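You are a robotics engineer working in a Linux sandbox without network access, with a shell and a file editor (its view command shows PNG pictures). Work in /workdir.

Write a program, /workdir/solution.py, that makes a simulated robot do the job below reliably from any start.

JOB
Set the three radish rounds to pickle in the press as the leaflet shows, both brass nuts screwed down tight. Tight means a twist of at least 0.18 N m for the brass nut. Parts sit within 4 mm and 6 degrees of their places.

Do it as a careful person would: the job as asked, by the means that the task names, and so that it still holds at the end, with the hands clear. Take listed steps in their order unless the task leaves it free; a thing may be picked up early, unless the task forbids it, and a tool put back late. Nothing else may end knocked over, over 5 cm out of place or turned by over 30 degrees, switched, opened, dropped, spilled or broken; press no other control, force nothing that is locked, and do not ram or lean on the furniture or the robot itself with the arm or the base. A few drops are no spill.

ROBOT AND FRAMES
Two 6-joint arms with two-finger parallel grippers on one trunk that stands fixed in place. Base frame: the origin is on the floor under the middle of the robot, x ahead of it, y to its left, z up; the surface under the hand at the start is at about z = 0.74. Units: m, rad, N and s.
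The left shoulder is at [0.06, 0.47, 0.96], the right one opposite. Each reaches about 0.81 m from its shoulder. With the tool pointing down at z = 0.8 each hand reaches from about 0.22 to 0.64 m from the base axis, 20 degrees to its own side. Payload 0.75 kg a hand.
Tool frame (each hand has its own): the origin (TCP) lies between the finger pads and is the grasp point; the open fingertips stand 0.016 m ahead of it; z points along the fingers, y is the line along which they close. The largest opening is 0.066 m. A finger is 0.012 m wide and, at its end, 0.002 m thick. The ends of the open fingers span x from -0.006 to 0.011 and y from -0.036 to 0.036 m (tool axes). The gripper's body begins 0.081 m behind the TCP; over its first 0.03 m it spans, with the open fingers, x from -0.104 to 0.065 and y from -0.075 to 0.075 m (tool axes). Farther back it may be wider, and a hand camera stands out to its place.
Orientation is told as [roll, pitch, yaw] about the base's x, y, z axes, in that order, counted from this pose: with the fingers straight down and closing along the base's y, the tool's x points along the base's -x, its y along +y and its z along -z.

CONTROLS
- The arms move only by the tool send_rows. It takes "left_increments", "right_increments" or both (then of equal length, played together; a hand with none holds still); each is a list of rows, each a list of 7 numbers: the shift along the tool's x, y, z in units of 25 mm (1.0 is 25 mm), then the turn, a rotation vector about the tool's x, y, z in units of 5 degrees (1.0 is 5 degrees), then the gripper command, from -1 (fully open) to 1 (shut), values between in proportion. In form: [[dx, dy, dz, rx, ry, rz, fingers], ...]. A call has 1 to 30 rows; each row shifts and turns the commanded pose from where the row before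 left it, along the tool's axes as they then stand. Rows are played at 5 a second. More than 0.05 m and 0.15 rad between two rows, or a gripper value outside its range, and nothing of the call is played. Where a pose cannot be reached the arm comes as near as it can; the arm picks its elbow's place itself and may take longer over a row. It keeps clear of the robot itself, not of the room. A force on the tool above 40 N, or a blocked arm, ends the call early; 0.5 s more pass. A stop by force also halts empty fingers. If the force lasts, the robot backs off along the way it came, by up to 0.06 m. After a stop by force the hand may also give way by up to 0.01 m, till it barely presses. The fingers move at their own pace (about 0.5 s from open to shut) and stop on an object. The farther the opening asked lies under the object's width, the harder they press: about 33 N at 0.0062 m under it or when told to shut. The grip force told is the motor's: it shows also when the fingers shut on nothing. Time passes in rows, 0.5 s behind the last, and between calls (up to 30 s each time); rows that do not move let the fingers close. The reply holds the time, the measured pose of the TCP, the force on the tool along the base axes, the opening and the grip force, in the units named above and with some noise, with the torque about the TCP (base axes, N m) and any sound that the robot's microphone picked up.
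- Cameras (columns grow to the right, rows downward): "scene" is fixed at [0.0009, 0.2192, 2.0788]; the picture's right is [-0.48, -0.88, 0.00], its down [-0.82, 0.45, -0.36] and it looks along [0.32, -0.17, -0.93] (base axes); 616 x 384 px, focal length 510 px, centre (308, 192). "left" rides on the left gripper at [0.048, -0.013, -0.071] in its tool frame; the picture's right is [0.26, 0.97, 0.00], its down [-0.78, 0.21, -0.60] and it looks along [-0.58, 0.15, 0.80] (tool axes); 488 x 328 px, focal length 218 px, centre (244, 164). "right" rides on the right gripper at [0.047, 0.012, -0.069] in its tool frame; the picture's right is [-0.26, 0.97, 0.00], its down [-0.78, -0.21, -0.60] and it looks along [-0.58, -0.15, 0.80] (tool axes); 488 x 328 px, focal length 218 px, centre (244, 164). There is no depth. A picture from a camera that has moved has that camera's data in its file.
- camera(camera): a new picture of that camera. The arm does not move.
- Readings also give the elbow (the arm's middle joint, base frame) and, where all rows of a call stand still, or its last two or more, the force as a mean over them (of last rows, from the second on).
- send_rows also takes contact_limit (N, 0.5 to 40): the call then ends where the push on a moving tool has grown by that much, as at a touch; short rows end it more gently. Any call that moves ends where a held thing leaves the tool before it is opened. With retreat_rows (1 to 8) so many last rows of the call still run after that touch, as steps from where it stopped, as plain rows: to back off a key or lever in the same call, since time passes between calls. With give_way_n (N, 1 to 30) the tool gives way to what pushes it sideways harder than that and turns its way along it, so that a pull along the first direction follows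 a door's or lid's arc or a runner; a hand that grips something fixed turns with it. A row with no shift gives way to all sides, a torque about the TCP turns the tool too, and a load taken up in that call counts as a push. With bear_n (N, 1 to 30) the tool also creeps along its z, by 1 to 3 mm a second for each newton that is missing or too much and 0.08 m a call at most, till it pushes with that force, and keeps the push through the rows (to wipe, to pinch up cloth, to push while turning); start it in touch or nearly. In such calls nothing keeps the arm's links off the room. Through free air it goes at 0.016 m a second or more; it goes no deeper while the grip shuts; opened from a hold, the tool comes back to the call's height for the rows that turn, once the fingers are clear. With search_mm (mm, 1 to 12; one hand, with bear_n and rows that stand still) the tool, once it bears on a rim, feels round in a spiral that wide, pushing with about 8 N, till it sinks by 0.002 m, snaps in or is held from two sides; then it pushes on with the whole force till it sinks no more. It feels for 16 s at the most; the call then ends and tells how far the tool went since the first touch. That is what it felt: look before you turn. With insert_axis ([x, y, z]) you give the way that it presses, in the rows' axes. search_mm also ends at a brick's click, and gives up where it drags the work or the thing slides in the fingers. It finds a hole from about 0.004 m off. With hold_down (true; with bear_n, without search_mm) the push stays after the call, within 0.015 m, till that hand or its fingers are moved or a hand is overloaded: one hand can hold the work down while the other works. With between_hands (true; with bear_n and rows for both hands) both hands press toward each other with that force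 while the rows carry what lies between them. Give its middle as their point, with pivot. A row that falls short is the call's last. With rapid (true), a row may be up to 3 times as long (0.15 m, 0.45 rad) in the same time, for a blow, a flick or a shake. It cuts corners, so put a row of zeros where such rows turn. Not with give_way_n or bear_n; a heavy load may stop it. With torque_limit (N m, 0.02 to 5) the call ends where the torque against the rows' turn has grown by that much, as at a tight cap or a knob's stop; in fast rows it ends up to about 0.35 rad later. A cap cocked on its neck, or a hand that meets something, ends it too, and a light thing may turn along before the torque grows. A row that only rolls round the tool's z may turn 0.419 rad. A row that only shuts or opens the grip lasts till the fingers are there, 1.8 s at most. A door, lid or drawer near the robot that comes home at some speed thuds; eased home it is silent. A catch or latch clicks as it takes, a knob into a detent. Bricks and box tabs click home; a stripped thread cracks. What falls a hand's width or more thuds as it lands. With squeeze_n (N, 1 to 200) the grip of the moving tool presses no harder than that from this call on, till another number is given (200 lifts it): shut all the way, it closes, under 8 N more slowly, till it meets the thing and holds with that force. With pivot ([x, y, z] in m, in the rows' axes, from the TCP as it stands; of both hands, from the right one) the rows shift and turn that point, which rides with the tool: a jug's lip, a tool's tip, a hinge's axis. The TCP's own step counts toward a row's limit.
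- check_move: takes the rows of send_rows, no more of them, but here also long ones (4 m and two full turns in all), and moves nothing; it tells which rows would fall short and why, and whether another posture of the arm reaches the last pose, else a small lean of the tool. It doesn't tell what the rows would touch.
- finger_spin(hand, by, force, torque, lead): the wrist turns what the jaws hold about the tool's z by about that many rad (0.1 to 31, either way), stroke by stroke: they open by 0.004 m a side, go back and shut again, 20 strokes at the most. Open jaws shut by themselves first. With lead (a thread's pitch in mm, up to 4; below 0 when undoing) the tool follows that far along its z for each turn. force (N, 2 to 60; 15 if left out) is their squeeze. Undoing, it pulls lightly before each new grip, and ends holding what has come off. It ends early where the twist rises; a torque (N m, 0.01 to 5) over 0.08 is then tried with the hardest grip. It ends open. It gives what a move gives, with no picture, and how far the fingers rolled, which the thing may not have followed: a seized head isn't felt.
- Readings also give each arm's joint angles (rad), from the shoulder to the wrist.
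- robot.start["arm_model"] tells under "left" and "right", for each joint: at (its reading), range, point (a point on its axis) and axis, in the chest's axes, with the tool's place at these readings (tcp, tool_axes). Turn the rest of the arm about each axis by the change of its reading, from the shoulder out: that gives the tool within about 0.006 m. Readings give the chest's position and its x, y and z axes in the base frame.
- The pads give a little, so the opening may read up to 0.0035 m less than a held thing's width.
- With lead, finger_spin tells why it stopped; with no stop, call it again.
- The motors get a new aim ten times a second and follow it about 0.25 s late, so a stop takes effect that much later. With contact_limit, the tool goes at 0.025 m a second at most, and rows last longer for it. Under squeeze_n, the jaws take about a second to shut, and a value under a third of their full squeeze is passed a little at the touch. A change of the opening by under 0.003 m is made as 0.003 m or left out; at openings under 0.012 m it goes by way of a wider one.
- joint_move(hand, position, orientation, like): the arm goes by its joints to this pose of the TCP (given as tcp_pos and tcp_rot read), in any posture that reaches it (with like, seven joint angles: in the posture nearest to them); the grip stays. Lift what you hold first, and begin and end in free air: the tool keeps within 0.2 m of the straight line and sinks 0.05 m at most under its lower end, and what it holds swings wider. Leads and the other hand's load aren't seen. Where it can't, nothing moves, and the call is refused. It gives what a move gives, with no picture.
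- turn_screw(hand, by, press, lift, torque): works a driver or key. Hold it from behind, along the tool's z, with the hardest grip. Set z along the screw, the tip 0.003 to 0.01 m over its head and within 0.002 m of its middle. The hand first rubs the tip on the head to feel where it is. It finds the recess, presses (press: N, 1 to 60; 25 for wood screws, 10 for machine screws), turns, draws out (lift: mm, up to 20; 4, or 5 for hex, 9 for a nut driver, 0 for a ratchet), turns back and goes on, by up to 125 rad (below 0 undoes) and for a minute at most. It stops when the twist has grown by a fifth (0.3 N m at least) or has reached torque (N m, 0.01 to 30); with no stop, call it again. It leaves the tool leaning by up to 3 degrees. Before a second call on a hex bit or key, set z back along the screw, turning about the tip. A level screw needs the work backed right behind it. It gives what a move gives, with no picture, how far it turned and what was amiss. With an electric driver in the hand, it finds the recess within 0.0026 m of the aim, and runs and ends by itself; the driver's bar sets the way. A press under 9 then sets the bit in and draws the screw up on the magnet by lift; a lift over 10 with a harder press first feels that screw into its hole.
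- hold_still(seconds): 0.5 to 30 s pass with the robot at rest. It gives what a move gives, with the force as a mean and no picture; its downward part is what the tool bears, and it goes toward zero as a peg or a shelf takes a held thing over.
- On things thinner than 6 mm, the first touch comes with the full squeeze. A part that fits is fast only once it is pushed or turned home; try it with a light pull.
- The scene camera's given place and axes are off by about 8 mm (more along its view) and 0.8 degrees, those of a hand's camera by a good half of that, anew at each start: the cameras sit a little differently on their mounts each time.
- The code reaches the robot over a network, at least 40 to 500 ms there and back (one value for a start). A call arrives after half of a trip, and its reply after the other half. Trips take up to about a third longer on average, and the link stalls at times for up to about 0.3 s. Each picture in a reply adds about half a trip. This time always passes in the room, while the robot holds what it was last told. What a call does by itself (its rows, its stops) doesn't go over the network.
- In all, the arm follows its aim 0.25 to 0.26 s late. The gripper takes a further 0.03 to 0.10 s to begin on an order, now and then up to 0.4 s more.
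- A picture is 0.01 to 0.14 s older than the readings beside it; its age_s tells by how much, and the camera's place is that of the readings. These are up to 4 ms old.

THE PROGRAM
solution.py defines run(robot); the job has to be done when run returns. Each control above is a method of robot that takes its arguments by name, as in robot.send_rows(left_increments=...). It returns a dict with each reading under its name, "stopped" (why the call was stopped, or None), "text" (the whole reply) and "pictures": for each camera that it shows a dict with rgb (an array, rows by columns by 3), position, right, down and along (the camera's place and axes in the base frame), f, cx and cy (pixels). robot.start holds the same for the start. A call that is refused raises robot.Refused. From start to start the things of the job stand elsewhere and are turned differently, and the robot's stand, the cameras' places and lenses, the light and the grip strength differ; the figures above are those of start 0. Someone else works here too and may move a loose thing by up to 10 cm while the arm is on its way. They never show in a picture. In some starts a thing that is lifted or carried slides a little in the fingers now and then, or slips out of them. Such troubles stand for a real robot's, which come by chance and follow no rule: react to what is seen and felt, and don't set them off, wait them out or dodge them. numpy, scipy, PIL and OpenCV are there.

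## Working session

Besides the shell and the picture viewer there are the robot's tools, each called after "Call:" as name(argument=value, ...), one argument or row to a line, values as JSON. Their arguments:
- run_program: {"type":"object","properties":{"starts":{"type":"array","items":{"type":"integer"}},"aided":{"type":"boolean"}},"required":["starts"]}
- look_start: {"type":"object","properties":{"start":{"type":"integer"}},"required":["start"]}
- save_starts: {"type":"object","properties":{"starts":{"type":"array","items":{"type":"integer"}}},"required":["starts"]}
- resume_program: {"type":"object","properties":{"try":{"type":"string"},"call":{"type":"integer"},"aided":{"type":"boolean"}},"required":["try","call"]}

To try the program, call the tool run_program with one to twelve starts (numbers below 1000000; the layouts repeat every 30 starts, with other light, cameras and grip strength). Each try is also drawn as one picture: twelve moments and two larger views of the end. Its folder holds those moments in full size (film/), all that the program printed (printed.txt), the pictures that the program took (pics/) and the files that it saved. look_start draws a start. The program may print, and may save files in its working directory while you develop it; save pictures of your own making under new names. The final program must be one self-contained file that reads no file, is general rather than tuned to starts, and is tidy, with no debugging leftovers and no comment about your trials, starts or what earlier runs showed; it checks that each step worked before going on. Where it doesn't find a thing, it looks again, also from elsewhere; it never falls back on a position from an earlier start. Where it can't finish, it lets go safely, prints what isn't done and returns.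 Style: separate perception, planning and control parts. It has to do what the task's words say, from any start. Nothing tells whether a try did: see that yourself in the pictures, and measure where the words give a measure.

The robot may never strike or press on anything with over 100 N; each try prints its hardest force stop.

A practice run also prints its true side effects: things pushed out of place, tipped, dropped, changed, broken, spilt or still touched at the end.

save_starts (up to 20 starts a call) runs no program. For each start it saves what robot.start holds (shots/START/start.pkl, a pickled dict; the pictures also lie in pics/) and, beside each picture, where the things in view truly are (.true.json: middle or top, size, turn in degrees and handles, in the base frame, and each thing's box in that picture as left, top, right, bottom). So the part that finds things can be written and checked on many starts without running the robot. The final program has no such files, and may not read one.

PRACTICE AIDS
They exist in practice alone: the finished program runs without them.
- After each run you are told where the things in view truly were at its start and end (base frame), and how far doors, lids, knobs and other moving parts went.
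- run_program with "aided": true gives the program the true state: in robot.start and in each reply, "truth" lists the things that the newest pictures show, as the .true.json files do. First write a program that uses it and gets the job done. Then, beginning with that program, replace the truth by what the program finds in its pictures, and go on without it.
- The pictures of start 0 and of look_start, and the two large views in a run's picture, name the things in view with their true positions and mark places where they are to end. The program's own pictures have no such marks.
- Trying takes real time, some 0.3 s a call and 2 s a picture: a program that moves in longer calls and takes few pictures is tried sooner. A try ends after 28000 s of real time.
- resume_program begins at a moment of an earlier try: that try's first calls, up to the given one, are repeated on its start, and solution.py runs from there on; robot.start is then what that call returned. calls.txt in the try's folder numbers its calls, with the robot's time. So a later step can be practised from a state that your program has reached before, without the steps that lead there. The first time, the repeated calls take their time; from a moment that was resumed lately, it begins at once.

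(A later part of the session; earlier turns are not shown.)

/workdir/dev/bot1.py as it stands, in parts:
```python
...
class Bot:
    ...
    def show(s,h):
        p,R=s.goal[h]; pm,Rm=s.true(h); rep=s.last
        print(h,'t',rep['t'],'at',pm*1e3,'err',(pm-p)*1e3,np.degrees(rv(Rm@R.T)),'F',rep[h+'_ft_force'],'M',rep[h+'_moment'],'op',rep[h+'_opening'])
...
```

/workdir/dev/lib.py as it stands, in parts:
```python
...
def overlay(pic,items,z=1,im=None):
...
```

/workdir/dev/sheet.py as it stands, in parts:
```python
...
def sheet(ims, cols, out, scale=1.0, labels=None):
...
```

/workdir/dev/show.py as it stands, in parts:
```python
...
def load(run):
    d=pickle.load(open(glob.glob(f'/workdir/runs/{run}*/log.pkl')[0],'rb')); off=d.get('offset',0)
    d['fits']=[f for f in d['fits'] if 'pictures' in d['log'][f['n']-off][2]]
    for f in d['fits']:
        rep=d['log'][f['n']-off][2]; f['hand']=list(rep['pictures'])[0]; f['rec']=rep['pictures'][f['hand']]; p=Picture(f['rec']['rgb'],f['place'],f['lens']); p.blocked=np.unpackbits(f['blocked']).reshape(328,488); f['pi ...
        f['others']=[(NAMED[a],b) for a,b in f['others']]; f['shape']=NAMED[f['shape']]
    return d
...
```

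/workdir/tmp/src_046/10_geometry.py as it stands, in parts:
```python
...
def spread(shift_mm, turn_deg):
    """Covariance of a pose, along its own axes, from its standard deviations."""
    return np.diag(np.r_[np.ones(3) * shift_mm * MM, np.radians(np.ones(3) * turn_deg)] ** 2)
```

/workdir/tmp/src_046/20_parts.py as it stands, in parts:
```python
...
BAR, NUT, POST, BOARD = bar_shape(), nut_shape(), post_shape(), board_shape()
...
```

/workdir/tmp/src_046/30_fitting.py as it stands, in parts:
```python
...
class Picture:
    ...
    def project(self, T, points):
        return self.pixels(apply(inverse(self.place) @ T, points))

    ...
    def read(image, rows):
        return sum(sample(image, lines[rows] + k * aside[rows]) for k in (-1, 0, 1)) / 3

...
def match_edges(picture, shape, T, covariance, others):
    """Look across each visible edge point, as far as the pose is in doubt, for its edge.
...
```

```bash
cd /workdir; grep -n "CARRY nut" runs/049_start22/dev.txt; awk '/CARRY nut/{c++} c>=2' runs/049_start22/dev.txt | cut -c1-260 | head -70; cat src/42_grips*; sed -n 1,190p src/20_parts.py | grep -n -i -A12 "nut"
```

```text
173:[258 419s] CARRY nut right lean 15 merit 3.1 [ 484.1 -342.2] -> [ 480. -310.]
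183:[269 450s] CARRY nut right lean 25 merit 3.5 [ 664.6 -203.6] -> [360. -10.]
277:[393 650s] CARRY nut right lean 0 merit 4.6 [ 463.3 -294.1] -> nut 1 screwed tight
373:[507 850s] CARRY nut left lean 0 merit 4.6 [360.5  -5.7] -> nut 2 screwed tight
460:[619 1054s] CARRY nut right lean 8 merit 3.6 [ 577.6 -200.9] -> [360. -10.]
500:[655 1140s] CARRY nut left lean 8 merit 3.7 [479.7  59.8] -> [375. 125.]
[269 450s] CARRY nut right lean 25 merit 3.5 [ 664.6 -203.6] -> [360. -10.]
[271 462s]    fit nut 0.92/52 [-4.7 -3.9 -2.9] [0.  0.  5.6] err [ 3.4  0.6 -4.1] yaw 0.0 tilt 0.0/0
[271 462s]    fit uptur 0.53/47 [-5.9 -3.4  0.5] [-0.  -0.1 -0.6] err [2.2 0.5 0.5] yaw 0.0 tilt 0.1/0
[271 462s]    fit nut 0.87/50 [-3.9 -4.1 -4.5] [0.  0.  0.2] err [ 4.3  0.9 -5.7] yaw 0.0 tilt 0.0/0
[272 465s]    settle r 0 [0.7 0.5 2.3]  
[273 465s]    fit nut 0.87/54 [ 0.5 -0.6  0.2] [-0.   0.1 -0. ] err [ 5.   0.7 -5.5] yaw 0.0 tilt 0.2/0
[274 466s]    fingers 44 -> 44.2 0.2
[275 467s]    settle r 1 [ 0.7  1.7 -0.4]  
[277 470s]    descend r 2 [ 1.4 -0.4  3.1]   0.8/2 1.4/2
[278 471s]    fingers 0 -> 27.7 20.5
[281 474s]    fit nut 0.85/46 [ 0.9 -1.1  0.6] [-0. -0.  0.] err [ 4.9  1.1 -4.3] yaw 0.0 tilt 0.4/0
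[281 474s]    fit nut 0.86/47 [ 1.  -1.1  0.5] [-0. -0.  0.] err [ 5.   1.1 -4.3] yaw 0.0 tilt 0.4/0
[284 484s]    fit nut 0.85/46 [-0.  -0.1 -0.2] [-0.  0.  0.] err [ 4.3  1.2 -6.6] yaw 0.0 tilt 0.2/2
[284 484s]    fit nut 0.88/48 [-0.  -0.1 -0.2] [-0.  0.  0.] err [ 4.3  1.1 -6.6] yaw 0.0 tilt 0.2/2
[284 484s]    fit nut 0.86/46 [ 0.1 -0.1 -0.3] [-0.   0.1  0. ] err [ 4.4  1.  -6.7] yaw 0.0 tilt 0.2/2
[290 491s]    descend r 5 [ 2.3 10.2  1.1] [0.  0.1 0. ]  1.5/-0 1.3/0 1.6/1 2.4/7
[291 492s]    fingers 42 -> 41.7 0.0
[295 496s]    fit nut 0.93/43 [-1.7  2.  -6.5] [-0.   0.1 -0.2] err [ 2.5  1.3 -7.7] yaw 0.0 tilt 0.1/0
[295 496s] SLIDE plate right 33 [625.7   4.9] [ -50. -130.]
[297 504s]    fit plate 0.88/179 [-4.6 -2.4 -5.4] [-1.3 -0.9  0.8] err [ 3.2  2.8 -5.4] yaw 1.3 tilt 1.6/0
[298 506s]    settle r 0 [ 1.9  0.1 -4.6]  
[299 506s]    fit plate 0.91/117 [-0.8  0.3 -0.1] [ 0.6  0.9 -0.2] err [ 3.1  2.3 -5.5] yaw 1.1 tilt 0.8/0
[300 508s]    fingers 0 -> 0.0 16.0
[304 512s]    descend r 4 [ 3.3 16.7  3.8] [-0.1  0.1 -0.1]  0.9/2 0.3/3 3.7/6
[313 529s] CARRY plate right lean -20 merit 5.0 [ 582.7 -128.3] -> the plate on the rounds
[317 539s]    fit tub 0.97/115 [-1.4 -1.2 -0.6] [-0.  -0.3 -0. ] err [ 3.   2.4 -0.9] yaw 0.8 tilt 0.3/0
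[319 541s]    fit plate 1.00/181 [ 1.3 -2.4 -0.6] [-0.   0.7  0.4] err [ 3.1  2.5 -0.6] yaw 0.7 tilt 0.7/0
[320 543s]    settle r 0 [ 1.   1.6 -3.6]  
[321 543s]    fit plate 1.00/159 [-0.2 -0.4 -0.2] [ 0.1 -0.6 -0.1] err [ 2.8  3.  -0.8] yaw 0.6 tilt 0.2/0
[322 544s]    fingers 42 -> 41.7 0.1
[322 544s]    settle r 0 [ 1.2  0.  -1.7]  
[326 549s]    descend r 4 [ 0.8 -0.1 -0.7]   0.8/1 0.9/1 0.4/1 0.8/2
[327 550s]    fingers 0 -> 25.5 20.2
[330 553s]    fit plate 0.96/62 [-1.5 -0.3  0.3] [-0.2 -0.8 -0.3] err [ 2.5  4.9 -0.3] yaw 0.4 tilt 0.6/0
[332 559s]    fit plate 0.87/57 [ 0.6  0.2 -0.9] [ 0.3 -0.   0. ] err [ 2.5  6.2 -2.1] yaw 0.8 tilt 0.3/1
[332 559s]    fit plate 0.90/66 [ 0.7  0.1 -0.7] [ 1.2 -0.  -0.1] err [ 2.1  6.1 -1.9] yaw 0.6 tilt 1.1/1
[332 559s]    fit plate 0.90/63 [ 2.8  0.2 -1.3] [ 1.1  1.2 -0.1] err [ 2.2  3.6 -2.6] yaw 0.7 tilt 1.7/1
[332 559s]    fit tub 0.97/43 [ 1.5 -1.2  0.4] [-0.3  0.3 -0. ] err [ 3.9  4.1 -0.6] yaw 0.8 tilt 0.3/0
[334 564s]    fit plate 0.76/56 [-0.2  0.2  0.1] [ 0.1 -0.1  0.1] err [ 1.9  5.8 -1.4] yaw 0.8 tilt 0.1/1
[334 564s]    fit plate 0.82/50 [-1.7  1.5  2.1] [0.  0.3 0.5] err [3.3 7.2 0.7] yaw 1.2 tilt 0.5/1
[334 564s]    fit plate 0.82/53 [-1.6  1.5  1.8] [-1.2  0.4  0.4] err [3.7 7.1 0.4] yaw 1.1 tilt 1.3/1
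[334 564s]    fit tub 0.83/21 [-0.4  0.4  0.5] [-0.1  0.1 -0. ] err [ 2.8  2.6 -0.3] yaw 0.8 tilt 0.2/0
[336 566s]    settle r 2 [ 1.  -0.7  4.8]  
[337 566s]    fit plate 0.89/63 [-0.   0.2  0.1] [0.  0.1 0.3] err [ 3.   5.8 -0.9] yaw 1.4 tilt 0.4/2
[337 566s]    fit plate 0.94/64 [ 0.1  0.2 -0.1] [-0.2  0.1  0.4] err [ 3.1  5.7 -1. ] yaw 1.6 tilt 0.4/2
[337 566s]    fit plate 0.93/65 [0.  0.2 0. ] [-0.1  0.1  0.4] err [ 3.1  5.7 -1. ] yaw 1.5 tilt 0.4/2
[337 566s]    fit tub 0.89/21 [-0.2  0.2  0.4] [-0.1  0.1 -0. ] err [ 2.9  2.8 -0.3] yaw 0.8 tilt 0.3/0
[338 568s]    settle r 1 [ 0.5 -0.4  5.5]  
[341 571s]    descend r 3 [ 0.7 -1.7 -1.6]   0.1/-1 0.8/-0 0.7/-0
[342 573s]    descend r 1 [ 1.1  2.  -1. ]   1.1/-1
[343 574s]    settle r 1 [ 0.8 -0.1 -0.5]  
[348 580s]    descend r 5 [ 1.7 11.  -0.6] [-0.1 -0.  -0.1]  0.9/1 0.2/0 1.3/2 1.7/4
[350 582s]    settle r 2 [ 1.1 -0.8 -5.9]  
[351 583s]    fingers 31 -> 31.4 0.1
[353 586s]   SEAT est [0. 0. 0.] true [(array([-2., -0., 49.]), 0)]
[353 586s] CARRY bar right lean 0 merit 4.2 [ 501.2 -252.2] -> the bar on the posts
[356 593s]    fit bar 1.02/221 [-2.4  1.4 -0.9] [-0.   0.2 -0.2] err [ 2.1  6.6 -0.9] yaw 0.9 tilt 0.2/0
[357 594s]    settle r 0 [ 1.8  2.  -8.3]  
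[358 594s]    fit bar 1.02/221 [ 0.7 -1.  -0.9] [ 0.4 -0.4 -0. ] err [ 2.5  5.5 -1.8] yaw 0.9 tilt 0.4/0
[359 595s]    fingers 48 -> 47.9 0.1
[359 595s]    settle r 0 [ 1.7  0.  -6.9]  
[362 599s]    descend r 3 [ 2.9  1.3 -1.7]   1.9/1 3.1/0 2.9/1
[363 601s]    fingers 0 -> 31.6 20.3
[366 603s]    fit bar 1.01/164 [-0.3 -0.6 -0.8] [ 0.  -0.  -0.3] err [ 2.6  4.3 -2.2] yaw 0.6 tilt 0.5/1
[369 612s]    fit bar 0.35/56 [-0.2 -1.  -0. ] [-0.1  0.1 -0.4] err [ 1.8  9.5 32.3] yaw 0.5 tilt 1.2/18
[369 612s]    fit bar 0.45/87 [ -5.9   0.3 -28.7] [-0.  14.   0.2] err [0.3 6.4 3.3] yaw 1.2 tilt 12.7/18
[369 612s]    fit bar 0.99/197 [ -8.    0.6 -34. ] [ 0.4 18.2  0.3] err [-0.   4.9 -2.2] yaw 1.4 tilt 17.0/18
[369 612s]    fit tub 1.00/97 [1.2 6.1 1.1] [ 1.  -0.8  0.3] err [-1.8  3.4  0.7] yaw 1.1 tilt 1.3/0
[371 619s]    fit bar 0.90/178 [-0.2 -0.  -0.1] [-0.1  0.1  0. ] err [ 1.6  4.  -1.3] yaw 1.0 tilt 1.9/1
[371 619s]    fit bar 0.90/177 [-0.1 -0.1 -0.1] [-0.4  0.1  0. ] err [ 1.6  4.1 -1.4] yaw 1.0 tilt 1.7/1


# ======================================================================================
# Planning: how each part can be held, and where it belongs
# ======================================================================================

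PINCH = np.array([2.5, 0.0, 8.0]) * MM  # the point of the tool that is put on a grip's spot
# Shut fingers that slide a thing: how far they lean, and how far the hand is swung (degrees).
PRESS_STYLES = [(0, 0), (20, 0), (33, 0), (40, 0), (47, 0),
                *((lean, side * swing) for lean, swing in ((34, 90), (40, 90), (40, 30), (47, 60), (51, 20))
                  for side in (-1, 1))]
LEANS = (-30, -25, -20, -15, -8, 0, 8, 15, 20, 25, 30, 35, 40, 45)


class Grips:
    """Tool poses along a thing's own axes. The fingers always close level."""

    def __init__(self, shape, spots, facings, width, squeeze):
        styles = list(itertools.product(spots, np.radians(facings), np.radians(LEANS)))
        turns = [tool_turn(facing, lean) for _, facing, lean in styles]
        self.poses = np.array([pose(np.array(spot) * MM - R @ PINCH, R)
                               for (spot, _, _), R in zip(styles, turns)])
        self.spots = np.array([spot for spot, _, _ in styles]) * MM
        self.leans = np.array([lean for _, _, lean in styles])
        self.costs = 0.6 * self.leans ** 2 + 8 * np.linalg.norm(self.spots[:, :2], axis=1)
        self.turns = np.array([turn_pose(yaw) for yaw in
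                               np.arange(0, 6.28, shape.symmetry or math.pi / 12)])
        self.width, self.squeeze = width * MM, squeeze


GRIPS = {
    GRID: Grips(GRID, [(28, y, 18) for y in (-20, -10, 0, 10, 20)], (-90, 90), 4, 30),
    RADISH: Grips(RADISH, [(0, 0, 20)], (0,), 46, 12),
    PLATE: Grips(PLATE, [(x, 0, 25) for x in (-22, -11, 0, 11, 22)], (0,), 26, 30),
    BAR: Grips(BAR, [(x, 0, 11) for x in (-POST_X, -72, -35, 0, 35, 72)], (0,), 32, 40),
    NUT: Grips(NUT, [(-1.5, 0, 10.5), (0, 0, 14)], (0,), 28, 40),
    UPTURNED_NUT: Grips(UPTURNED_NUT, [(0, 0, 12.5), (0, 0, 10.5)], (0,), 28, 40),
    FALLEN_NUT: Grips(FALLEN_NUT, [(-2, 0, 14)], (0, 180), 28, 40),
    POST: Grips(POST, [(0, 0, 50), (0, 0, 77)], (0,), 18, 40),
}


def tipped(shape):
    """The pose over a spot at which a nut touches down, once the hand has swung from its steepest lean."""
    T = pose(rotation=rot_y(math.radians(80)))
    corners = apply(T, shape.corners)
    return shifted(T, -np.r_[corners[:, :2].mean(0), corners[:, 2].min()])


# A seat lies along the tub's axes; a part enters it from so high, and styles tells which grips do.
Seat = namedtuple("Seat", "name shape pose entry styles")


def seat(name, shape, x, z, entry, styles=True):
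    return Seat(name, shape, pose(np.array([x, 0, z]) * MM), (entry - z) * MM, styles)


GRID_SEAT = seat("the grid in the tub", GRID, 0, 22, 66)
RADISH_SEATS = [seat(f"a radish round in bay {k + 2}", RADISH, 56 * k, 27, 66) for k in (0, -1, 1)]
PLATE_SEAT = seat("the plate on the rounds", PLATE, 0, 49, 66)
BAR_SEAT = seat("the bar on the posts", BAR, 0, 89, 117,
                (GRIPS[BAR].leans >= 0) & (GRIPS[BAR].spots[:, 0] < -0.1))
NUT_SEATS = [seat(f"nut {k + 1} screwed tight", NUT, POST_X * side, 105, 117,
                  (GRIPS[NUT].leans == 0) & (GRIPS[NUT].spots[:, 2] < 0.012))
             for k, side in enumerate((-1, 1))]
SEATS = [GRID_SEAT, *RADISH_SEATS, PLATE_SEAT, BAR_SEAT, *NUT_SEATS]


def fills(thing, seat):
    """Whether the thing was seen to sit right; the margin grows toward the 4 mm allowed, try by try."""
    if thing.shape is not seat.shape or thing.seat is None:
        return False
    gap = (thing.seat - seat.pose)[:3, 3]
    return (np.linalg.norm(gap[:2]) < min(0.0025 + 0.0005 * thing.attempts, 0.0045)
            and abs(gap[2]) < 0.006 and tilt_of(thing.seat) < math.radians(5))


def open_seats(world):
    return [seat for seat in SEATS if not any(fills(thing, seat) for thing in world.things)]
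156:def nut_shape():
157:    shape = Shape("nut", 0)
158-    shape.drum((0, 0, 2.3), 27.7, 13.2, "gold")
159-    shape.patch((0, 0, 16.3), circle(8.9, 20), "dark")
160-    return shape.finish()
161-
162-
163:def toppled_nut_shape(name, symmetry, T):
164:    """A nut whose foot, a narrow boss under a flange, points along the z axis of T."""
165-    shape = Shape(name, symmetry)
166-    shape.drum((0, 0, 3), 27.5, 10.3, "gold")
167-    shape.drum((0, 0, 13.3), 17, 4.7, "gold")
168-    for z, diameter, count, cue in ((13.5, 27, 36, "mirror"), (18, 17, 28, "mirror"), (18, 10.2, 20, "dark")):
169-        shape.patch((0, 0, z), circle(diameter, count), cue, FINE_MARK)
170-    return shape.finish(T)
171-
172-
173-def post_shape():
174-    shape = Shape("post", 0)
175-    shape.drum((0, 0, 14), 18, 73, "mirror")
176-    return shape.finish()
--
186:BAR, NUT, POST, BOARD = bar_shape(), nut_shape(), post_shape(), board_shape()
187:UPTURNED_NUT = toppled_nut_shape("upturned nut", 0, np.eye(4))
188:FALLEN_NUT = toppled_nut_shape("fallen nut", 2 * math.pi, pose((-0.008, 0, 0.0138), rot_y(math.pi / 2)))
189-BROAD = (GRID, PLATE)
190-POST_PLACES = [pose((side * POST_X * MM, 0, 0)) for side in (-1, 1)]
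```

```bash
cd /workdir; sed -n 277,460p runs/049_start22/dev.txt | grep -v "roll \|fingers" | cut -c1-210 | sed -n '1,24p;50,110p'; python dev/n2.py | tail -60 | cut -c1-150
```

```text
[393 650s] CARRY nut right lean 0 merit 4.6 [ 463.3 -294.1] -> nut 1 screwed tight
[396 654s]    fit nut 0.88/55 [-0.9  2.7 -1.2] [  0.    0.  -15.9] err [ 2.5  3.4 -2.4] yaw 0.0 tilt 0.0/0
[396 654s]    fit uptur 0.62/60 [-0.8  2.4  0.5] [ 0. -0. -1.] err [2.8 3.4 0.5] yaw 0.0 tilt 0.0/0
[396 654s]    fit falle 0.76/39 [-2.  -0.  -0.8] [0.  0.1 8.8] err [3.3 2.9 4. ] yaw -12.8 tilt 0.1/0
[396 654s]    fit nut 0.86/54 [-0.2  2.5 -3.3] [ 0.  -0.   0.2] err [ 3.   4.  -4.5] yaw 0.0 tilt 0.0/0
[397 656s]    settle r 0 [ 1.6  0.3 -3.7]  
[398 656s]    fit nut 0.83/52 [-1.2 -0.7  1.8] [0. 0. 0.] err [ 3.1  2.7 -2.7] yaw 0.0 tilt 0.0/0
[399 658s]    settle r 0 [ 1.3  0.  -3.4]  
[402 661s]    descend r 3 [ 2.3  1.7 -0.9]   0.8/1 1.9/2 2.3/2
[406 665s]    fit nut 0.90/45 [-0.3 -0.6 -0.3] [-0. -0.  0.] err [ 4.   2.8 -2.8] yaw 0.0 tilt 1.0/1
[406 665s]    fit nut 0.92/47 [-0.3 -0.5 -0.3] [-0. -0. -0.] err [ 3.9  2.8 -2.8] yaw 0.0 tilt 1.0/1
[409 674s]    fit nut 0.73/37 [-0.2  0.1  0.5] [-0.  0. -0.] err [ 2.3  4.  -4. ] yaw 0.0 tilt 0.3/1
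[409 674s]    fit nut 0.73/36 [-0.5  0.2  0.9] [-0.  0. -0.] err [ 2.5  4.2 -3.5] yaw 0.0 tilt 0.3/1
[409 674s]    fit nut 0.54/30 [ 6.  -1.4 -7.7] [-0. -0. -0.] err [ -0.6  -1.8 -12.1] yaw 0.0 tilt 0.4/1
[409 674s]    fit tub 0.93/47 [ 1.  -0.1 -0.2] [-0.1  0.1 -0.8] err [-1.1  5.3 -0.6] yaw 1.2 tilt 0.1/0
[411 676s]    fit nut 0.77/38 [-0.2  0.1  0.2] [ 0.  0. -0.] err [ 1.8  3.9 -3. ] yaw 0.0 tilt 0.4/1
[411 676s]    fit nut 0.78/38 [-0.4  0.2  0.5] [-0.  0. -0.] err [ 1.9  4.1 -2.7] yaw 0.0 tilt 0.4/1
[411 676s]    fit nut 0.60/34 [ 6.7 -1.5 -8.5] [-0.  -0.1  0. ] err [ -1.5  -2.4 -11.7] yaw 0.0 tilt 0.5/1
[411 676s]    fit tub 0.96/43 [-0.6  0.2  0. ] [ 0.  -0.1 -0. ] err [-1.3  4.6 -0.6] yaw 1.2 tilt 0.1/0
[412 678s]    settle r 1 [ 0.4 -0.3 -4.3]  
[413 678s]    fit nut 0.81/39 [-0.2  0.1  0.3] [ 0.  0. -0.] err [ 1.6  4.2 -3. ] yaw 0.0 tilt 0.2/1
[413 678s]    fit nut 0.81/39 [-0.3  0.1  0.5] [ 0.  0. -0.] err [ 1.6  4.3 -2.8] yaw 0.0 tilt 0.2/1
[413 678s]    fit nut 0.79/40 [-0.1 -0.   0.1] [-0.  0. -0.] err [ 1.5  4.2 -3.2] yaw 0.0 tilt 0.1/1
[413 678s]    fit tub 0.98/45 [ 0.3 -0.1  0.1] [-0. -0. -0.] err [-1.2  4.9 -0.5] yaw 1.2 tilt 0.1/0
[515 869s]    settle l 1 [ 1.1 -0.  -2.7]  
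[518 873s]    descend l 3 [ 2.  -2.4 -4.4]   0.9/2 0.8/1 2.0/2
[522 876s]    fit nut 0.76/40 [ 1.4  0.9 -0.9] [ 0. -0. -0.] err [-0.4  3.1 -5.9] yaw 0.0 tilt 0.6/1
[522 876s]    fit nut 0.68/36 [ 1.9  1.1 -1.5] [ 0.  -0.1  0. ] err [-0.9  3.1 -6.5] yaw 0.0 tilt 0.7/1
[526 893s]    fit nut 0.58/31 [-0.5  0.1  0.4] [ 0. -0.  0.] err [-1.8  4.6 -4.4] yaw 0.0 tilt 0.7/1
[526 893s]    fit nut 0.66/35 [-0.1  0.3 -0.1] [ 0. -0.  0.] err [-2.1  4.9 -4.9] yaw 0.0 tilt 0.7/1
[526 893s]    fit nut 0.56/31 [ 6.3  0.8 -7.3] [ 0. -0. -0.] err [ -4.3  11.  -12. ] yaw 0.0 tilt 0.7/1
[526 893s]    fit tub 0.97/48 [-2.8 -2.2  0.2] [ 0.  -0.5 -0.9] err [ 2.2  3.6 -0.2] yaw 1.3 tilt 0.5/0
[528 895s]    fit nut 0.64/34 [ 0.1  0.1 -0.2] [ 0. -0.  0.] err [-1.7  5.2 -5.3] yaw 0.0 tilt 0.3/1
[528 895s]    fit nut 0.64/34 [ 0.9  0.4 -1.5] [ 0. -0.  0.] err [-2.2  5.9 -6.5] yaw 0.0 tilt 0.3/1
[528 895s]    fit nut 0.61/33 [ 6.2  0.8 -6.9] [ 0.  0. -0.] err [ -3.9  11.  -11.9] yaw 0.0 tilt 0.3/1
[528 895s]    fit tub 1.00/47 [-0.1  0.4 -0.9] [ 0. -0.  0.] err [ 1.8  3.5 -1.1] yaw 1.3 tilt 0.6/0
[530 898s]    settle l 2 [0.2 1.5 0.6]  
[531 898s]    fit nut 0.64/34 [ 0.1  0.1 -0.1] [ 0. -0. -0.] err [-1.   5.  -5.8] yaw 0.0 tilt 0.2/1
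[531 898s]    fit nut 0.67/36 [ 0.4  0.2 -0.6] [ 0. -0.  0.] err [-1.2  5.2 -6.3] yaw 0.0 tilt 0.2/1
[531 898s]    fit nut 0.49/27 [ 5.5 -0.  -6.8] [ 0.  -0.1 -0. ] err [ -2.2  10.2 -12.5] yaw 0.0 tilt 0.2/1
[531 898s]    fit tub 1.00/47 [ 0.1 -0.  -0.4] [-0.  -0.1  0. ] err [ 1.8  3.5 -1.5] yaw 1.3 tilt 0.6/0
[531 898s]    settle l 0 [0.2 1.7 0.6]  
[535 902s]    settle l 4 [ 0.2 -0.3  0.5]  
[541 910s]    descend l 6 [ 4.7  8.6 -1.9]   1.1/-1 0.4/2 2.2/6 3.3/6 5.0/5 4.7/6
[545 914s]    settle l 2 [ 0.7  0.3 -1.5]  
[549 919s]    descend l 4 [ 2.7 16.1 -3.1] [ 0.1  0.  -0. ]  0.4/1 0.7/0 2.3/7
[552 922s]    settle l 1 [ 1.  -0.4  0.3]  
[558 930s]    descend l 6 [4.  6.4 4.3]   1.4/1 2.1/0 1.7/3 3.7/6 4.0/7 4.0/7
[565 940s]    settle l 4 [  8.7   1.8 -10.5]  
[574 955s] TIGHTEN left
[576 962s]    fit tub 1.00/65 [-0.8 -0.3 -1.3] [ 0.1 -0.8 -0.3] err [ 1.6  3.4 -1.6] yaw 0.5 tilt 0.8/0
[577 964s]    settle l 0 [ 2.2 -1.3 -1.3]  
[578 964s]    fit tub 0.99/50 [ 0.2 -0.2 -0.1] [-0.1 -0.1  0.2] err [ 1.6  3.5 -1.7] yaw 0.7 tilt 0.8/0
[579 966s]    settle l 0 [ 1.5  0.  -4.8]  
[582 969s]    descend l 3 [ 0.4 -0.1 -1.6]   1.1/2 0.8/1 0.4/1
[590 983s] SETBACK no way is seen to get nut 2 screwed tight
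[619 1054s]    fit nut 0.47/29 [-2.4 -5.4 -2. ] [-0.  0.  0.] err [ -75.4  488.8 -114.2] yaw 0.0 tilt 0.0/90
[619 1054s]    fit nut 0.40/25 [ 1.  -6.4 -1.7] [-0.  -0.  -0.1] err [-116.8  487.9 -113.9] yaw 0.0 tilt 0.0/90
[619 1054s]    fit nut 0.32/14 [ 4.3 -0.9  0.9] [ 0.  0. -0.] err [ 155.5  475.5 -111.4] yaw 0.0 tilt 0.0/90
[619 1054s]    fit nut 0.25/15 [ 2.7 -0.4  0.4] [-0. -0. -0.] err [ -94.2  466.9 -111.9] yaw 0.0 tilt 0.0/90
[619 1054s]    fit nut 0.51/28 [ 5.1 -1.7 -0.2] [ 0.  -0.   0.1] err [ 4.6 -2.2 -4.4] yaw 0.0 tilt 0.0/90
[619 1054s]    fit nut 0.65/23 [-3.4 -1.2 -1.7] [0. 0. 0.] err [ 25.   -5.2 -51.9] yaw 0.0 tilt 0.0/90
[619 1054s]    fit nut 0.60/37 [-3.  11.3  2. ] [-0.   0.  -0.1] err [ 104.1  517.  -110.2] yaw 0.0 tilt 0.0/90
[619 1054s]    fit nut 0.77/48 [ 2.3 15.2  3.9] [-0.  -0.  -0.2] err [ 121.3  568.7 -108.4] yaw 0.0 tilt 0.0/90
[619 1054s]    fit nut 0.52/32 [  4.2 -12.5  -5.5] [-0.  -0.   0.1] err [  69.4  523.1 -117.7] yaw 0.0 tilt 0.0/90
[619 1054s]    fit nut 0.56/35 [10.4  9.5  2. ] [-0.  -0.   0.1] err [  69.6  512.2 -110.2] yaw 0.0 tilt 0.0/90
[619 1054s]    fit nut 0.46/29 [4.2 2.7 2. ] [-0.   0.   0.2] err [ 7.2  3.7 -2.2] yaw 0.0 tilt 0.0/90
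[619 1054s]    fit nut 1.00/13 [ 1.7  3.4 -0.4] [ 0. -0. -0.] err [ 115.6  -85.9 -107.6] yaw 0.0 tilt 0.0/0
[619 1054s]    fit nut 0.00/0 [0. 0. 0.] [ 0. -0. -0.] err [  93.   -83.3 -107.2] yaw 0.0 tilt 0.0/0
[619 1054s]    fit nut 0.43/27 [-4.3 -2.   0.3] [ 0.  -0.  -0.1] err [-14.2  -7.4  -4. ] yaw 0.0 tilt 0.0/90
[619 1054s]    fit nut 0.55/34 [ 1.1  1.1 -2.3] [ 0.  -0.  -0.3] err [ 1.  -2.5 -6.6] yaw 0.0 tilt 0.0/90
[619 1054s]    fit nut 1.00/3 [-0.3  1.3 -0.5] [ 0.  0. -0.] err [  21.9 -153.  -107.8] yaw 0.0 tilt 0.0/0
[619 1054s]    fit nut 0.53/24 [ 2.4 -5.1  0.4] [-0.  0.  0.] err [ 21.  -29.7 -49.8] yaw 0.0 tilt 0.0/90
[619 1054s]    fit nut 0.74/7 [-3.8  4.3 -1.7] [-0.  -0.   0.1] err [  27.3 -132.1 -108.9] yaw 0.0 tilt 0.0/0
[619 1054s]    fit nut 0.46/29 [-5.4  3.2 -1.7] [ 0.   0.  -0.4] err [-3.5  7.4 -5.9] yaw 0.0 tilt 0.0/90
[619 1054s]    fit nut 0.37/16 [ 0.1  0.2 -0.4] [-0.  0.  0.] err [ 12.3  -2.3 -50.6] yaw 0.0 tilt 0.0/90
[619 1054s]    fit nut 0.47/29 [-4.3 14.4 -1.7] [ 0.  -0.  -0.2] err [-8.8  5.7 -6. ] yaw 0.0 tilt 0.0/90
[619 1054s]    fit nut 0.00/0 [0. 0. 0.] [0. 0. 0.] err [ 25.4  30.2 -47.2] yaw 0.0 tilt 0.0/0
[619 1054s]    fit nut 0.86/45 [ 5.5 -5.5 -5.2] [-0.   0.   0.3] err [ 0.3 16.6 -4.4] yaw 0.0 tilt 0.0/0
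[619 1054s]    fit nut 0.33/21 [-19.2   0.1  -3.8] [ 0. -0. -0.] err [-26.5  82.2  -3.1] yaw 0.0 tilt 0.0/0
[619 1054s]    fit nut 0.18/11 [ 3.3 -9.2 -0.9] [ 0.  0. -0.] err [-6.1 40.8 -0.1] yaw 0.0 tilt 0.0/0
[619 1054s]    fit nut 0.00/0 [0. 0. 0.] [0. 0. 0.] err [ 23.4  17.3 -91.2] yaw 0.0 tilt 0.0/0
[619 1054s]    fit nut 0.83/44 [-0.6 -8.6 -1.8] [-0.  -0.   0.3] err [-1.6  9.2 -1.1] yaw 0.0 tilt 0.0/0
[619 1054s]    fit nut 0.27/2 [-3.  -4.5 -0.5] [ 0. -0. -0.] err [  43.    24.7 -107.7] yaw 0.0 tilt 0.0/0
[619 1054s]    fit nut 0.00/0 [0. 0. 0.] [0. 0. 0.] err [  -7.4   -0.5 -107.2] yaw 0.0 tilt 0.0/0
/036_start0 r tool xyz err [-2.6 -0.4  2.8] nut z -1.8 tub z 0.9 [-0.0, -0.8, -1.3, -1.5]
/036_start0 l tool xyz err [-2.4 -0.4  4.7] nut z -2.3 tub z 2.4 [-2.6, -2.9, -4.2, -4.6]
/036_start5 r tool xyz err [-2.  -0.2  0.8] nut z -0.6 tub z 0.1 [-0.2, -1.5, -1.2]
/036_start5 l tool xyz err [-1.2 -1.   3.9] nut z -4.0 tub z -0.1 [-1.4, -3.4, -3.1, -3.4]
/037_start1 r tool xyz err [-0.4 -0.4  3. ] nut z -2.1 tub z 0.9 [-0.1, -0.7, -1.9, -1.8]
/037_start1 l tool xyz err [ 0.4 -0.5  4.7] nut z -0.7 tub z 4.1 [0.1, -0.5, -1.5, -1.5]
/037_start2 r tool xyz err [-0.4  0.   1.9] nut z -2.1 tub z -0.2 [0.5, -0.4, -1.1]
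/037_start2 l tool xyz err [-0.5 -1.   1.5] nut z -0.6 tub z 0.9 [0.7, -1.7, -2.0, -2.0]
/037_start4 r tool xyz err [ 1.9 -0.9  3.6] nut z -0.1 tub z 3.5 [1.3, 1.2, 0.2]
/037_start4 l tool xyz err [-2.3  2.   1.9] nut z -0.9 tub z 1.0 [-0.4, -1.7, -2.0, -3.8]
/038_start6 r tool xyz err [-2.6 -1.7  1.7] nut z -1.9 tub z -0.2 [0.2, -0.7, -1.0, -1.0]
039_start10 r tool xyz err [-1.8 -0.4  1. ] nut z -1.7 tub z -0.7 [0.9, 1.0, -1.2, -1.9]
039_start10 l tool xyz err [-1.2  2.2  1.5] nut z -0.3 tub z 1.2 [2.4, 0.2, -0.1, -0.8, -1.0]
039_start11 r tool xyz err [-0.8 -0.   4.5] nut z -2.8 tub z 1.6 [0.4, -0.1, -1.8, -2.7, -2.8]
/039_start7 r tool xyz err [-1.  -0.3  3.7] nut z -1.4 tub z 2.3 [0.6, 0.3, 0.1, -0.0, -0.2]
/039_start7 l tool xyz err [ 0.2 -0.2  0.5] nut z 0.3 tub z 0.8 [-0.3, -1.2, -3.1, -1.8, -1.9]
/040_start9 r tool xyz err [-0.2 -1.2  6.6] nut z -2.3 tub z 4.4 [1.1, 1.6, -0.1, -0.6, -0.7]
/040_start9 l tool xyz err [-0.9 -0.9  0.1] nut z 0.7 tub z 0.8 [2.8, 2.8, 0.9, 0.2, 0.0]
041_start12 r tool xyz err [-1.   0.   3.1] nut z -1.5 tub z 1.5 [0.4, 0.4, 0.4, 0.0, 0.1]
041_start12 l tool xyz err [-1.   1.3  1.9] nut z 1.0 tub z 2.9 [1.1, 0.0, -1.4, -1.7, -1.9]
041_start13 r tool xyz err [-1.7  0.4  1.6] nut z -0.7 tub z 1.0 [0.8, 0.2, -0.2, -0.1, -1.1]
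041_start13 r tool xyz err [-1.7  0.4  1.6] nut z -0.7 tub z 1.0 [0.2, -0.2, -0.1, -1.1]
041_start13 l tool xyz err [-1.9  2.3  1.4] nut z -1.0 tub z 0.4 [1.9, 1.8, -0.1, -0.8, -1.2]
041_start14 r tool xyz err [0.7 0.2 1.2] nut z -0.9 tub z 0.3 [-1.3, -2.5, -0.9, -1.4, -1.4]
041_start14 l tool xyz err [-1.8 -0.1  1.7] nut z 0.2 tub z 1.9 [0.0, 0.3, -1.0, -0.1, -0.0]
045_start15 r tool xyz err [ 0.5 -0.3  1.6] nut z -1.5 tub z 0.1 [0.6, 0.9, -0.3, -1.2]
045_start15 l tool xyz err [-1.2  2.   0.8] nut z 0.2 tub z 1.1 [0.4, 0.1, -1.0, -2.9, -3.3]
045_start16 r tool xyz err [ 0.3  0.9 -0. ] nut z 0.5 tub z 0.5 [0.7, 0.2, -1.1, -0.8, -1.1]
045_start16 l tool xyz err [-1.9  2.1  1.2] nut z -0.1 tub z 1.1 [3.4, 3.6, 1.7, 0.1, 0.1]
045_start17 r tool xyz err [-1.9 -0.9  1.4] nut z -1.3 tub z 0.1 [-2.5, -2.8, -2.5, -1.8, -2.1]
045_start17 l tool xyz err [0.2 0.1 2.2] nut z -0.8 tub z 1.5 [1.1, 0.5, -0.0, -1.0, -1.6]
045_start29 r tool xyz err [-0.2  1.6  2.1] nut z -1.6 tub z 0.6 [-1.3, -1.2, -0.8, -1.2, -1.2]
045_start29 l tool xyz err [-1.5  0.5  4.5] nut z 0.1 tub z 4.6 [0.2, -0.1, -1.0, -2.5, -2.6]
046_start18 r tool xyz err [-0.6  0.   2.1] nut z -2.1 tub z 0.0 [1.5, 1.8, 0.7, -0.3]
046_start18 l tool xyz err [ 0.7 -0.2  4.2] nut z -3.7 tub z 0.5 [-0.5, -0.9, -3.1, -4.3, -13.0]
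046_start19 r tool xyz err [ 0.2 -1.4  2.6] nut z -0.4 tub z 2.2 [1.6, 1.8, 0.6, -0.2, -0.2]
046_start21 r tool xyz err [-1.6  0.3  3.5] nut z -2.1 tub z 1.4 [-0.9, -0.2, -1.7, -1.1, -1.1]
046_start21 l tool xyz err [-1.8  3.   3.4] nut z -2.2 tub z 1.2 [-0.9, -1.6, -3.4, -4.4, -6.6]
049_start19 r tool xyz err [-0.  -0.8  3.1] nut z -0.2 tub z 2.9 [3.3, 1.5, 1.3, 0.1, 0.0]
049_start19 l tool xyz err [-1.7 -0.6  5. ] nut z -3.4 tub z 1.5 [0.2, -0.4, -1.7, -2.8, -2.8]
049_start20 r tool xyz err [3.9 0.9 3.9] nut z -1.4 tub z 2.5 [0.8, 0.7, 0.3, -0.3, -0.5]
049_start20 l tool xyz err [ 1.2 -0.9  3.6] nut z -0.4 tub z 3.3 [1.2, 0.7, -0.3, -1.3, -2.5]
049_start22 r tool xyz err [-2.5 -0.   1.6] nut z -1.8 tub z -0.2 [-1.2, -3.3, -1.5, -1.6, -1.5]
049_start22 l tool xyz err [15.4  2.1  4.4] nut z -4.5 tub z 0.0 [-1.3, -3.0, -3.9, -4.6, -5.3]
049_start23 r tool xyz err [-0.8  0.   2.4] nut z 0.0 tub z 2.4 [2.8, 2.7, 0.9, 0.6, 0.6]
049_start23 l tool xyz err [0.1 0.5 3.1] nut z -1.2 tub z 1.9 [-1.5, -2.0, -3.2, -4.4, -12.6]
[-0.43  0.18  2.56 -1.22] [2.68 1.09 1.44 1.23]
[[ 1.    0.16  0.26 -0.31]
 [ 0.16  1.   -0.19  0.08]
 [ 0.26 -0.19  1.   -0.56]
 [-0.31  0.08 -0.56  1.  ]]
[ 0.49 -1.67] 2.5870731304556664
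[-0.67 -1.24] 2.5521851391624826
```

```bash
cd /workdir; cat dev/show.py; python dev/show.py 049_start22 "[510,513,522,528]" 2; grep -n "^\[5[01][0-9] " runs/049_start22/dev.txt | cut -c1-200; sed -n 1,60p src/20_parts.py
```

```text
exec(open('/workdir/dev/lib.py').read())
NAMED={s.name:s for s in (TUB,GRID,RADISH,PLATE,BAR,NUT,BOARD,UPTURNED_NUT,FALLEN_NUT)}
def load(run):
    d=pickle.load(open(glob.glob(f'/workdir/runs/{run}*/log.pkl')[0],'rb')); off=d.get('offset',0)
    d['fits']=[f for f in d['fits'] if 'pictures' in d['log'][f['n']-off][2]]
    for f in d['fits']:
        rep=d['log'][f['n']-off][2]; f['hand']=list(rep['pictures'])[0]; f['rec']=rep['pictures'][f['hand']]; p=Picture(f['rec']['rgb'],f['place'],f['lens']); p.blocked=np.unpackbits(f['blocked']).reshape(328,488); f['pic']=p
        f['others']=[(NAMED[a],b) for a,b in f['others']]; f['shape']=NAMED[f['shape']]
    return d
if __name__=='__main__':
    d=load(sys.argv[1]); ns=eval(sys.argv[2]); z=float(sys.argv[3]) if len(sys.argv)>3 else 1; ims=[]
    for n in ns:
        fs=[f for f in d['fits'] if f['n']==n]
        if fs: ims.append(overlay(fs[0]['pic'],[(f['shape'],f['pose'],match_edges(f['pic'],f['shape'],f['pose'],spread(.1,.1),f['others'])) for f in fs],z))
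        else: ims.append(cv2.resize(list(d['log'][n-d.get('offset',0)][2]['pictures'].values())[0]['rgb'][:,:,::-1].astype(np.uint8),(int(488*z),int(328*z))))
    sheet(ims,max(1,int(1950//(488*z))),'/workdir/tmp/a.png',1,ns)
365:[500 843s]    roll 0.03 moved [-0.1  0.1  0. ] q6 -2.14 lag 0.012 F [2.2, 2.0, 0.4] M 0.31 open 27.7 |  [] | true [(array([  -3., -108.,  106.]), -180.0, 0), -92.0, ([0.83, 0.846], 0)]
366:[501 844s]    roll 0.03 moved [-0.2  0.1 -0.1] q6 -2.11 lag 0.015 F [0.6, 0.9, -0.8] M 0.31 open 27.7 |  [] | true [(array([  -3., -108.,  106.]), 180.0, 0), -92.0, ([0.83, 0.846], 0)]
367:[502 844s]    roll 0.03 moved [-0.3  0.4  0.1] q6 -2.08 lag 0.007 F [2.4, 1.4, 0.7] M 0.26 open 28.0 |  [] | true [(array([  -3., -108.,  106.]), 180.0, 0), -92.0, ([0.83, 0.846], 0)]
368:[503 845s]    roll 0.03 moved [-0.2  0.2  0.1] q6 -2.06 lag 0.011 F [-0.1, -0.5, -0.2] M 0.28 open 28.0 |  [] | true [(array([  -3., -108.,  106.]), 179.0, 0), -92.0, ([0.83, 0.846], 0)]
369:[504 846s]    roll 0.03 moved [-0.3  0.1  0. ] q6 -2.04 lag 0.013 F [-0.9, -1.7, 1.2] M 0.25 open 28.0 |  [] | true [(array([  -3., -108.,  106.]), 179.0, 0), -92.0, ([0.83, 0.846], 0)]
370:[504 846s] wrung 0.32
371:[505 847s]    fingers 40 -> 40.0 0.1
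372:[507 850s]   SEAT est [0. 0. 0.] true [(array([-108. ,   -0.8,  107.2]), 0)]
373:[507 850s] CARRY nut left lean 0 merit 4.6 [360.5  -5.7] -> nut 2 screwed tight
374:[511 864s]    fit nut 0.79/49 [ 0.8 -0.1 -1.3] [-0.   0.  -4.1] err [ 1.8  1.7 -2.6] yaw 0.0 tilt 0.0/0
375:[511 864s]    fit uptur 0.56/57 [ 0.4 -0.3 -1.1] [ 0.  -0.   5.8] err [ 2.3  1.7 -1.1] yaw 0.0 tilt 0.0/0
376:[511 864s]    fit nut 0.77/48 [ 1.  -0.1 -3. ] [0.  0.  0.1] err [ 1.7  1.8 -4.2] yaw 0.0 tilt 0.0/0
377:[512 866s]    settle l 0 [ 1.2 -1.3 -1.8]  
378:[513 866s]    fit nut 0.77/48 [ 1.2 -0.6 -1. ] [-0.   0.1 -0. ] err [ 0.9  2.9 -5.2] yaw 0.0 tilt 0.1/0
379:[514 868s]    fingers 44 -> 44.0 0.1
380:[515 869s]    settle l 1 [ 1.1 -0.  -2.7]  
381:[518 873s]    descend l 3 [ 2.  -2.4 -4.4]   0.9/2 0.8/1 2.0/2
382:[519 874s]    fingers 0 -> 28.3 20.0


# ======================================================================================
# Models: the parts (sizes in mm, origin in the middle of the underside, x lengthwise)
# ======================================================================================

# Kinds of edge: of a block, of a drum, of a patch, of one that shows only from near, and a line.
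CORNER, OUTLINE, MARK, FINE_MARK, RIDGE = range(5)

# A cue, reckoned from the logarithms of the colours, is high on the thing.
CUES = {
    "blue": lambda r, g, b: np.clip(b - (r + g) / 2, -0.3, 1.0),
    "brown": lambda r, g, b: np.clip(r - g, 0.0, 0.5),
    "green": lambda r, g, b: np.clip(g - (r + b) / 2, 0.1, 0.7),
    "bright green": lambda r, g, b: np.clip(1.14 * g - 0.36 * r - 0.43 * b, 1.5, 3.0),
    "tan": lambda r, g, b: np.clip(np.minimum(r - 0.3 * g - 0.7 * b, 0.85 - 1.5 * (r - g)), 0.03, 0.5),
    "gold": lambda r, g, b: np.clip(np.minimum(0.5 * r + 0.3 * g - 0.8 * b, 3 * g - 2 * r - b), 0.2, 1.0),
    "white": lambda r, g, b: np.clip(0.3 * r + 1.2 * b, 5.0, 9.0),
    "dark": lambda r, g, b: -0.4 * (r + g) - 0.2 * b,
    "mirror": lambda r, g, b: 0 * r,
}
POST_X = 108.3
CUE_NAMES = list(CUES)
SLAB_AXES = np.array([[1, 0, 0], [0, 1, 0], [0, 0, 1], [1, 1, 0], [1, -1, 0]], float)
SLAB_AXES /= np.linalg.norm(SLAB_AXES, axis=1, keepdims=True)


def rectangle(length, width, spacing, margin=1.5):
    """Points round a rectangle, and their outward normals."""
    points, normals = [], []
    for (nx, ny), (reach, span) in zip(((1, 0), (0, 1), (-1, 0), (0, -1)),
                                       itertools.cycle(((length, width), (width, length)))):
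        run = max(span / 2 - margin, 0)
        for along in np.linspace(-run, run, 1 + round(2 * run / spacing)):
            points.append((nx * reach / 2 - ny * along, ny * reach / 2 + nx * along, 0))
            normals.append((nx, ny, 0))
    return np.array(points, float), np.array(normals, float)


def circle(diameter, count):
    normals = np.array([heading(2 * math.pi * k / count) for k in range(count)])
    return normals * diameter / 2, normals


class Shape:
    """Upright blocks and drums, with the edges by which a camera can place them."""

    def __init__(self, name, symmetry):
        self.name = name
        self.symmetry = symmetry  # turn about z that leaves it the same; 0 if it is round
        self.centres, self.slabs, self.footprints, self._edges = [], [], [], []

    def line(self, points, tangents, face, other, cue, kind, solid=-1):
        tags = np.tile([CUE_NAMES.index(cue), kind, solid], (len(points), 1))
        columns = np.broadcast_arrays(points * MM, tangents, face, other)
        self._edges.append(np.hstack([*columns, tags]))

    def _solid(self, at, height, slabs, corners, walls, ring, cue, kind):
        at, index = np.array(at, float), len(self.centres)
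        self.centres.append((at + UP * height / 2) * MM)Traceback (most recent call last):
  File "/workdir/dev/show.py", line 15, in <module>
    else: ims.append(cv2.resize(list(d['log'][n-d.get('offset',0)][2]['pictures'].values())[0]['rgb'][:,:,::-1].astype(np.uint8),(int(488*z),int(328*z))))
                                     ~~~~~~~~~~~~~~~~~~~~~~~~~~~~~~~~^^^^^^^^^^^^
KeyError: 'pictures'
```

```bash
cd /workdir; cat > dev/n3.py <<'E'
exec(open('/workdir/dev/show.py').read().split("if __name__")[0])
d=load(sys.argv[1]); ims=[]; ns=eval(sys.argv[2])
for n in ns:
    f=[f for f in d['fits'] if f['n']==n and f['shape'] is NUT][-1 if n==ns[0] else 0]; z=6
    im=overlay(f['pic'],[(NUT,f['pose'],match_edges(f['pic'],NUT,f['pose'],spread(.1,.1),f['others']))],z)
    u=(f['pic'].project(f['pose'],np.array([[0,0,.009]]))[0]*z).astype(int); im=cv2.copyMakeBorder(im,400,400,400,400,0)
    ims.append(im[u[1]+100:u[1]+700,u[0]+100:u[0]+700])
sheet(ims,3,'/workdir/tmp/a.png',1,ns)
E
python dev/n3.py 049_start22 "[511,513,522,528,398,411]"
```

```text
(no output)
```

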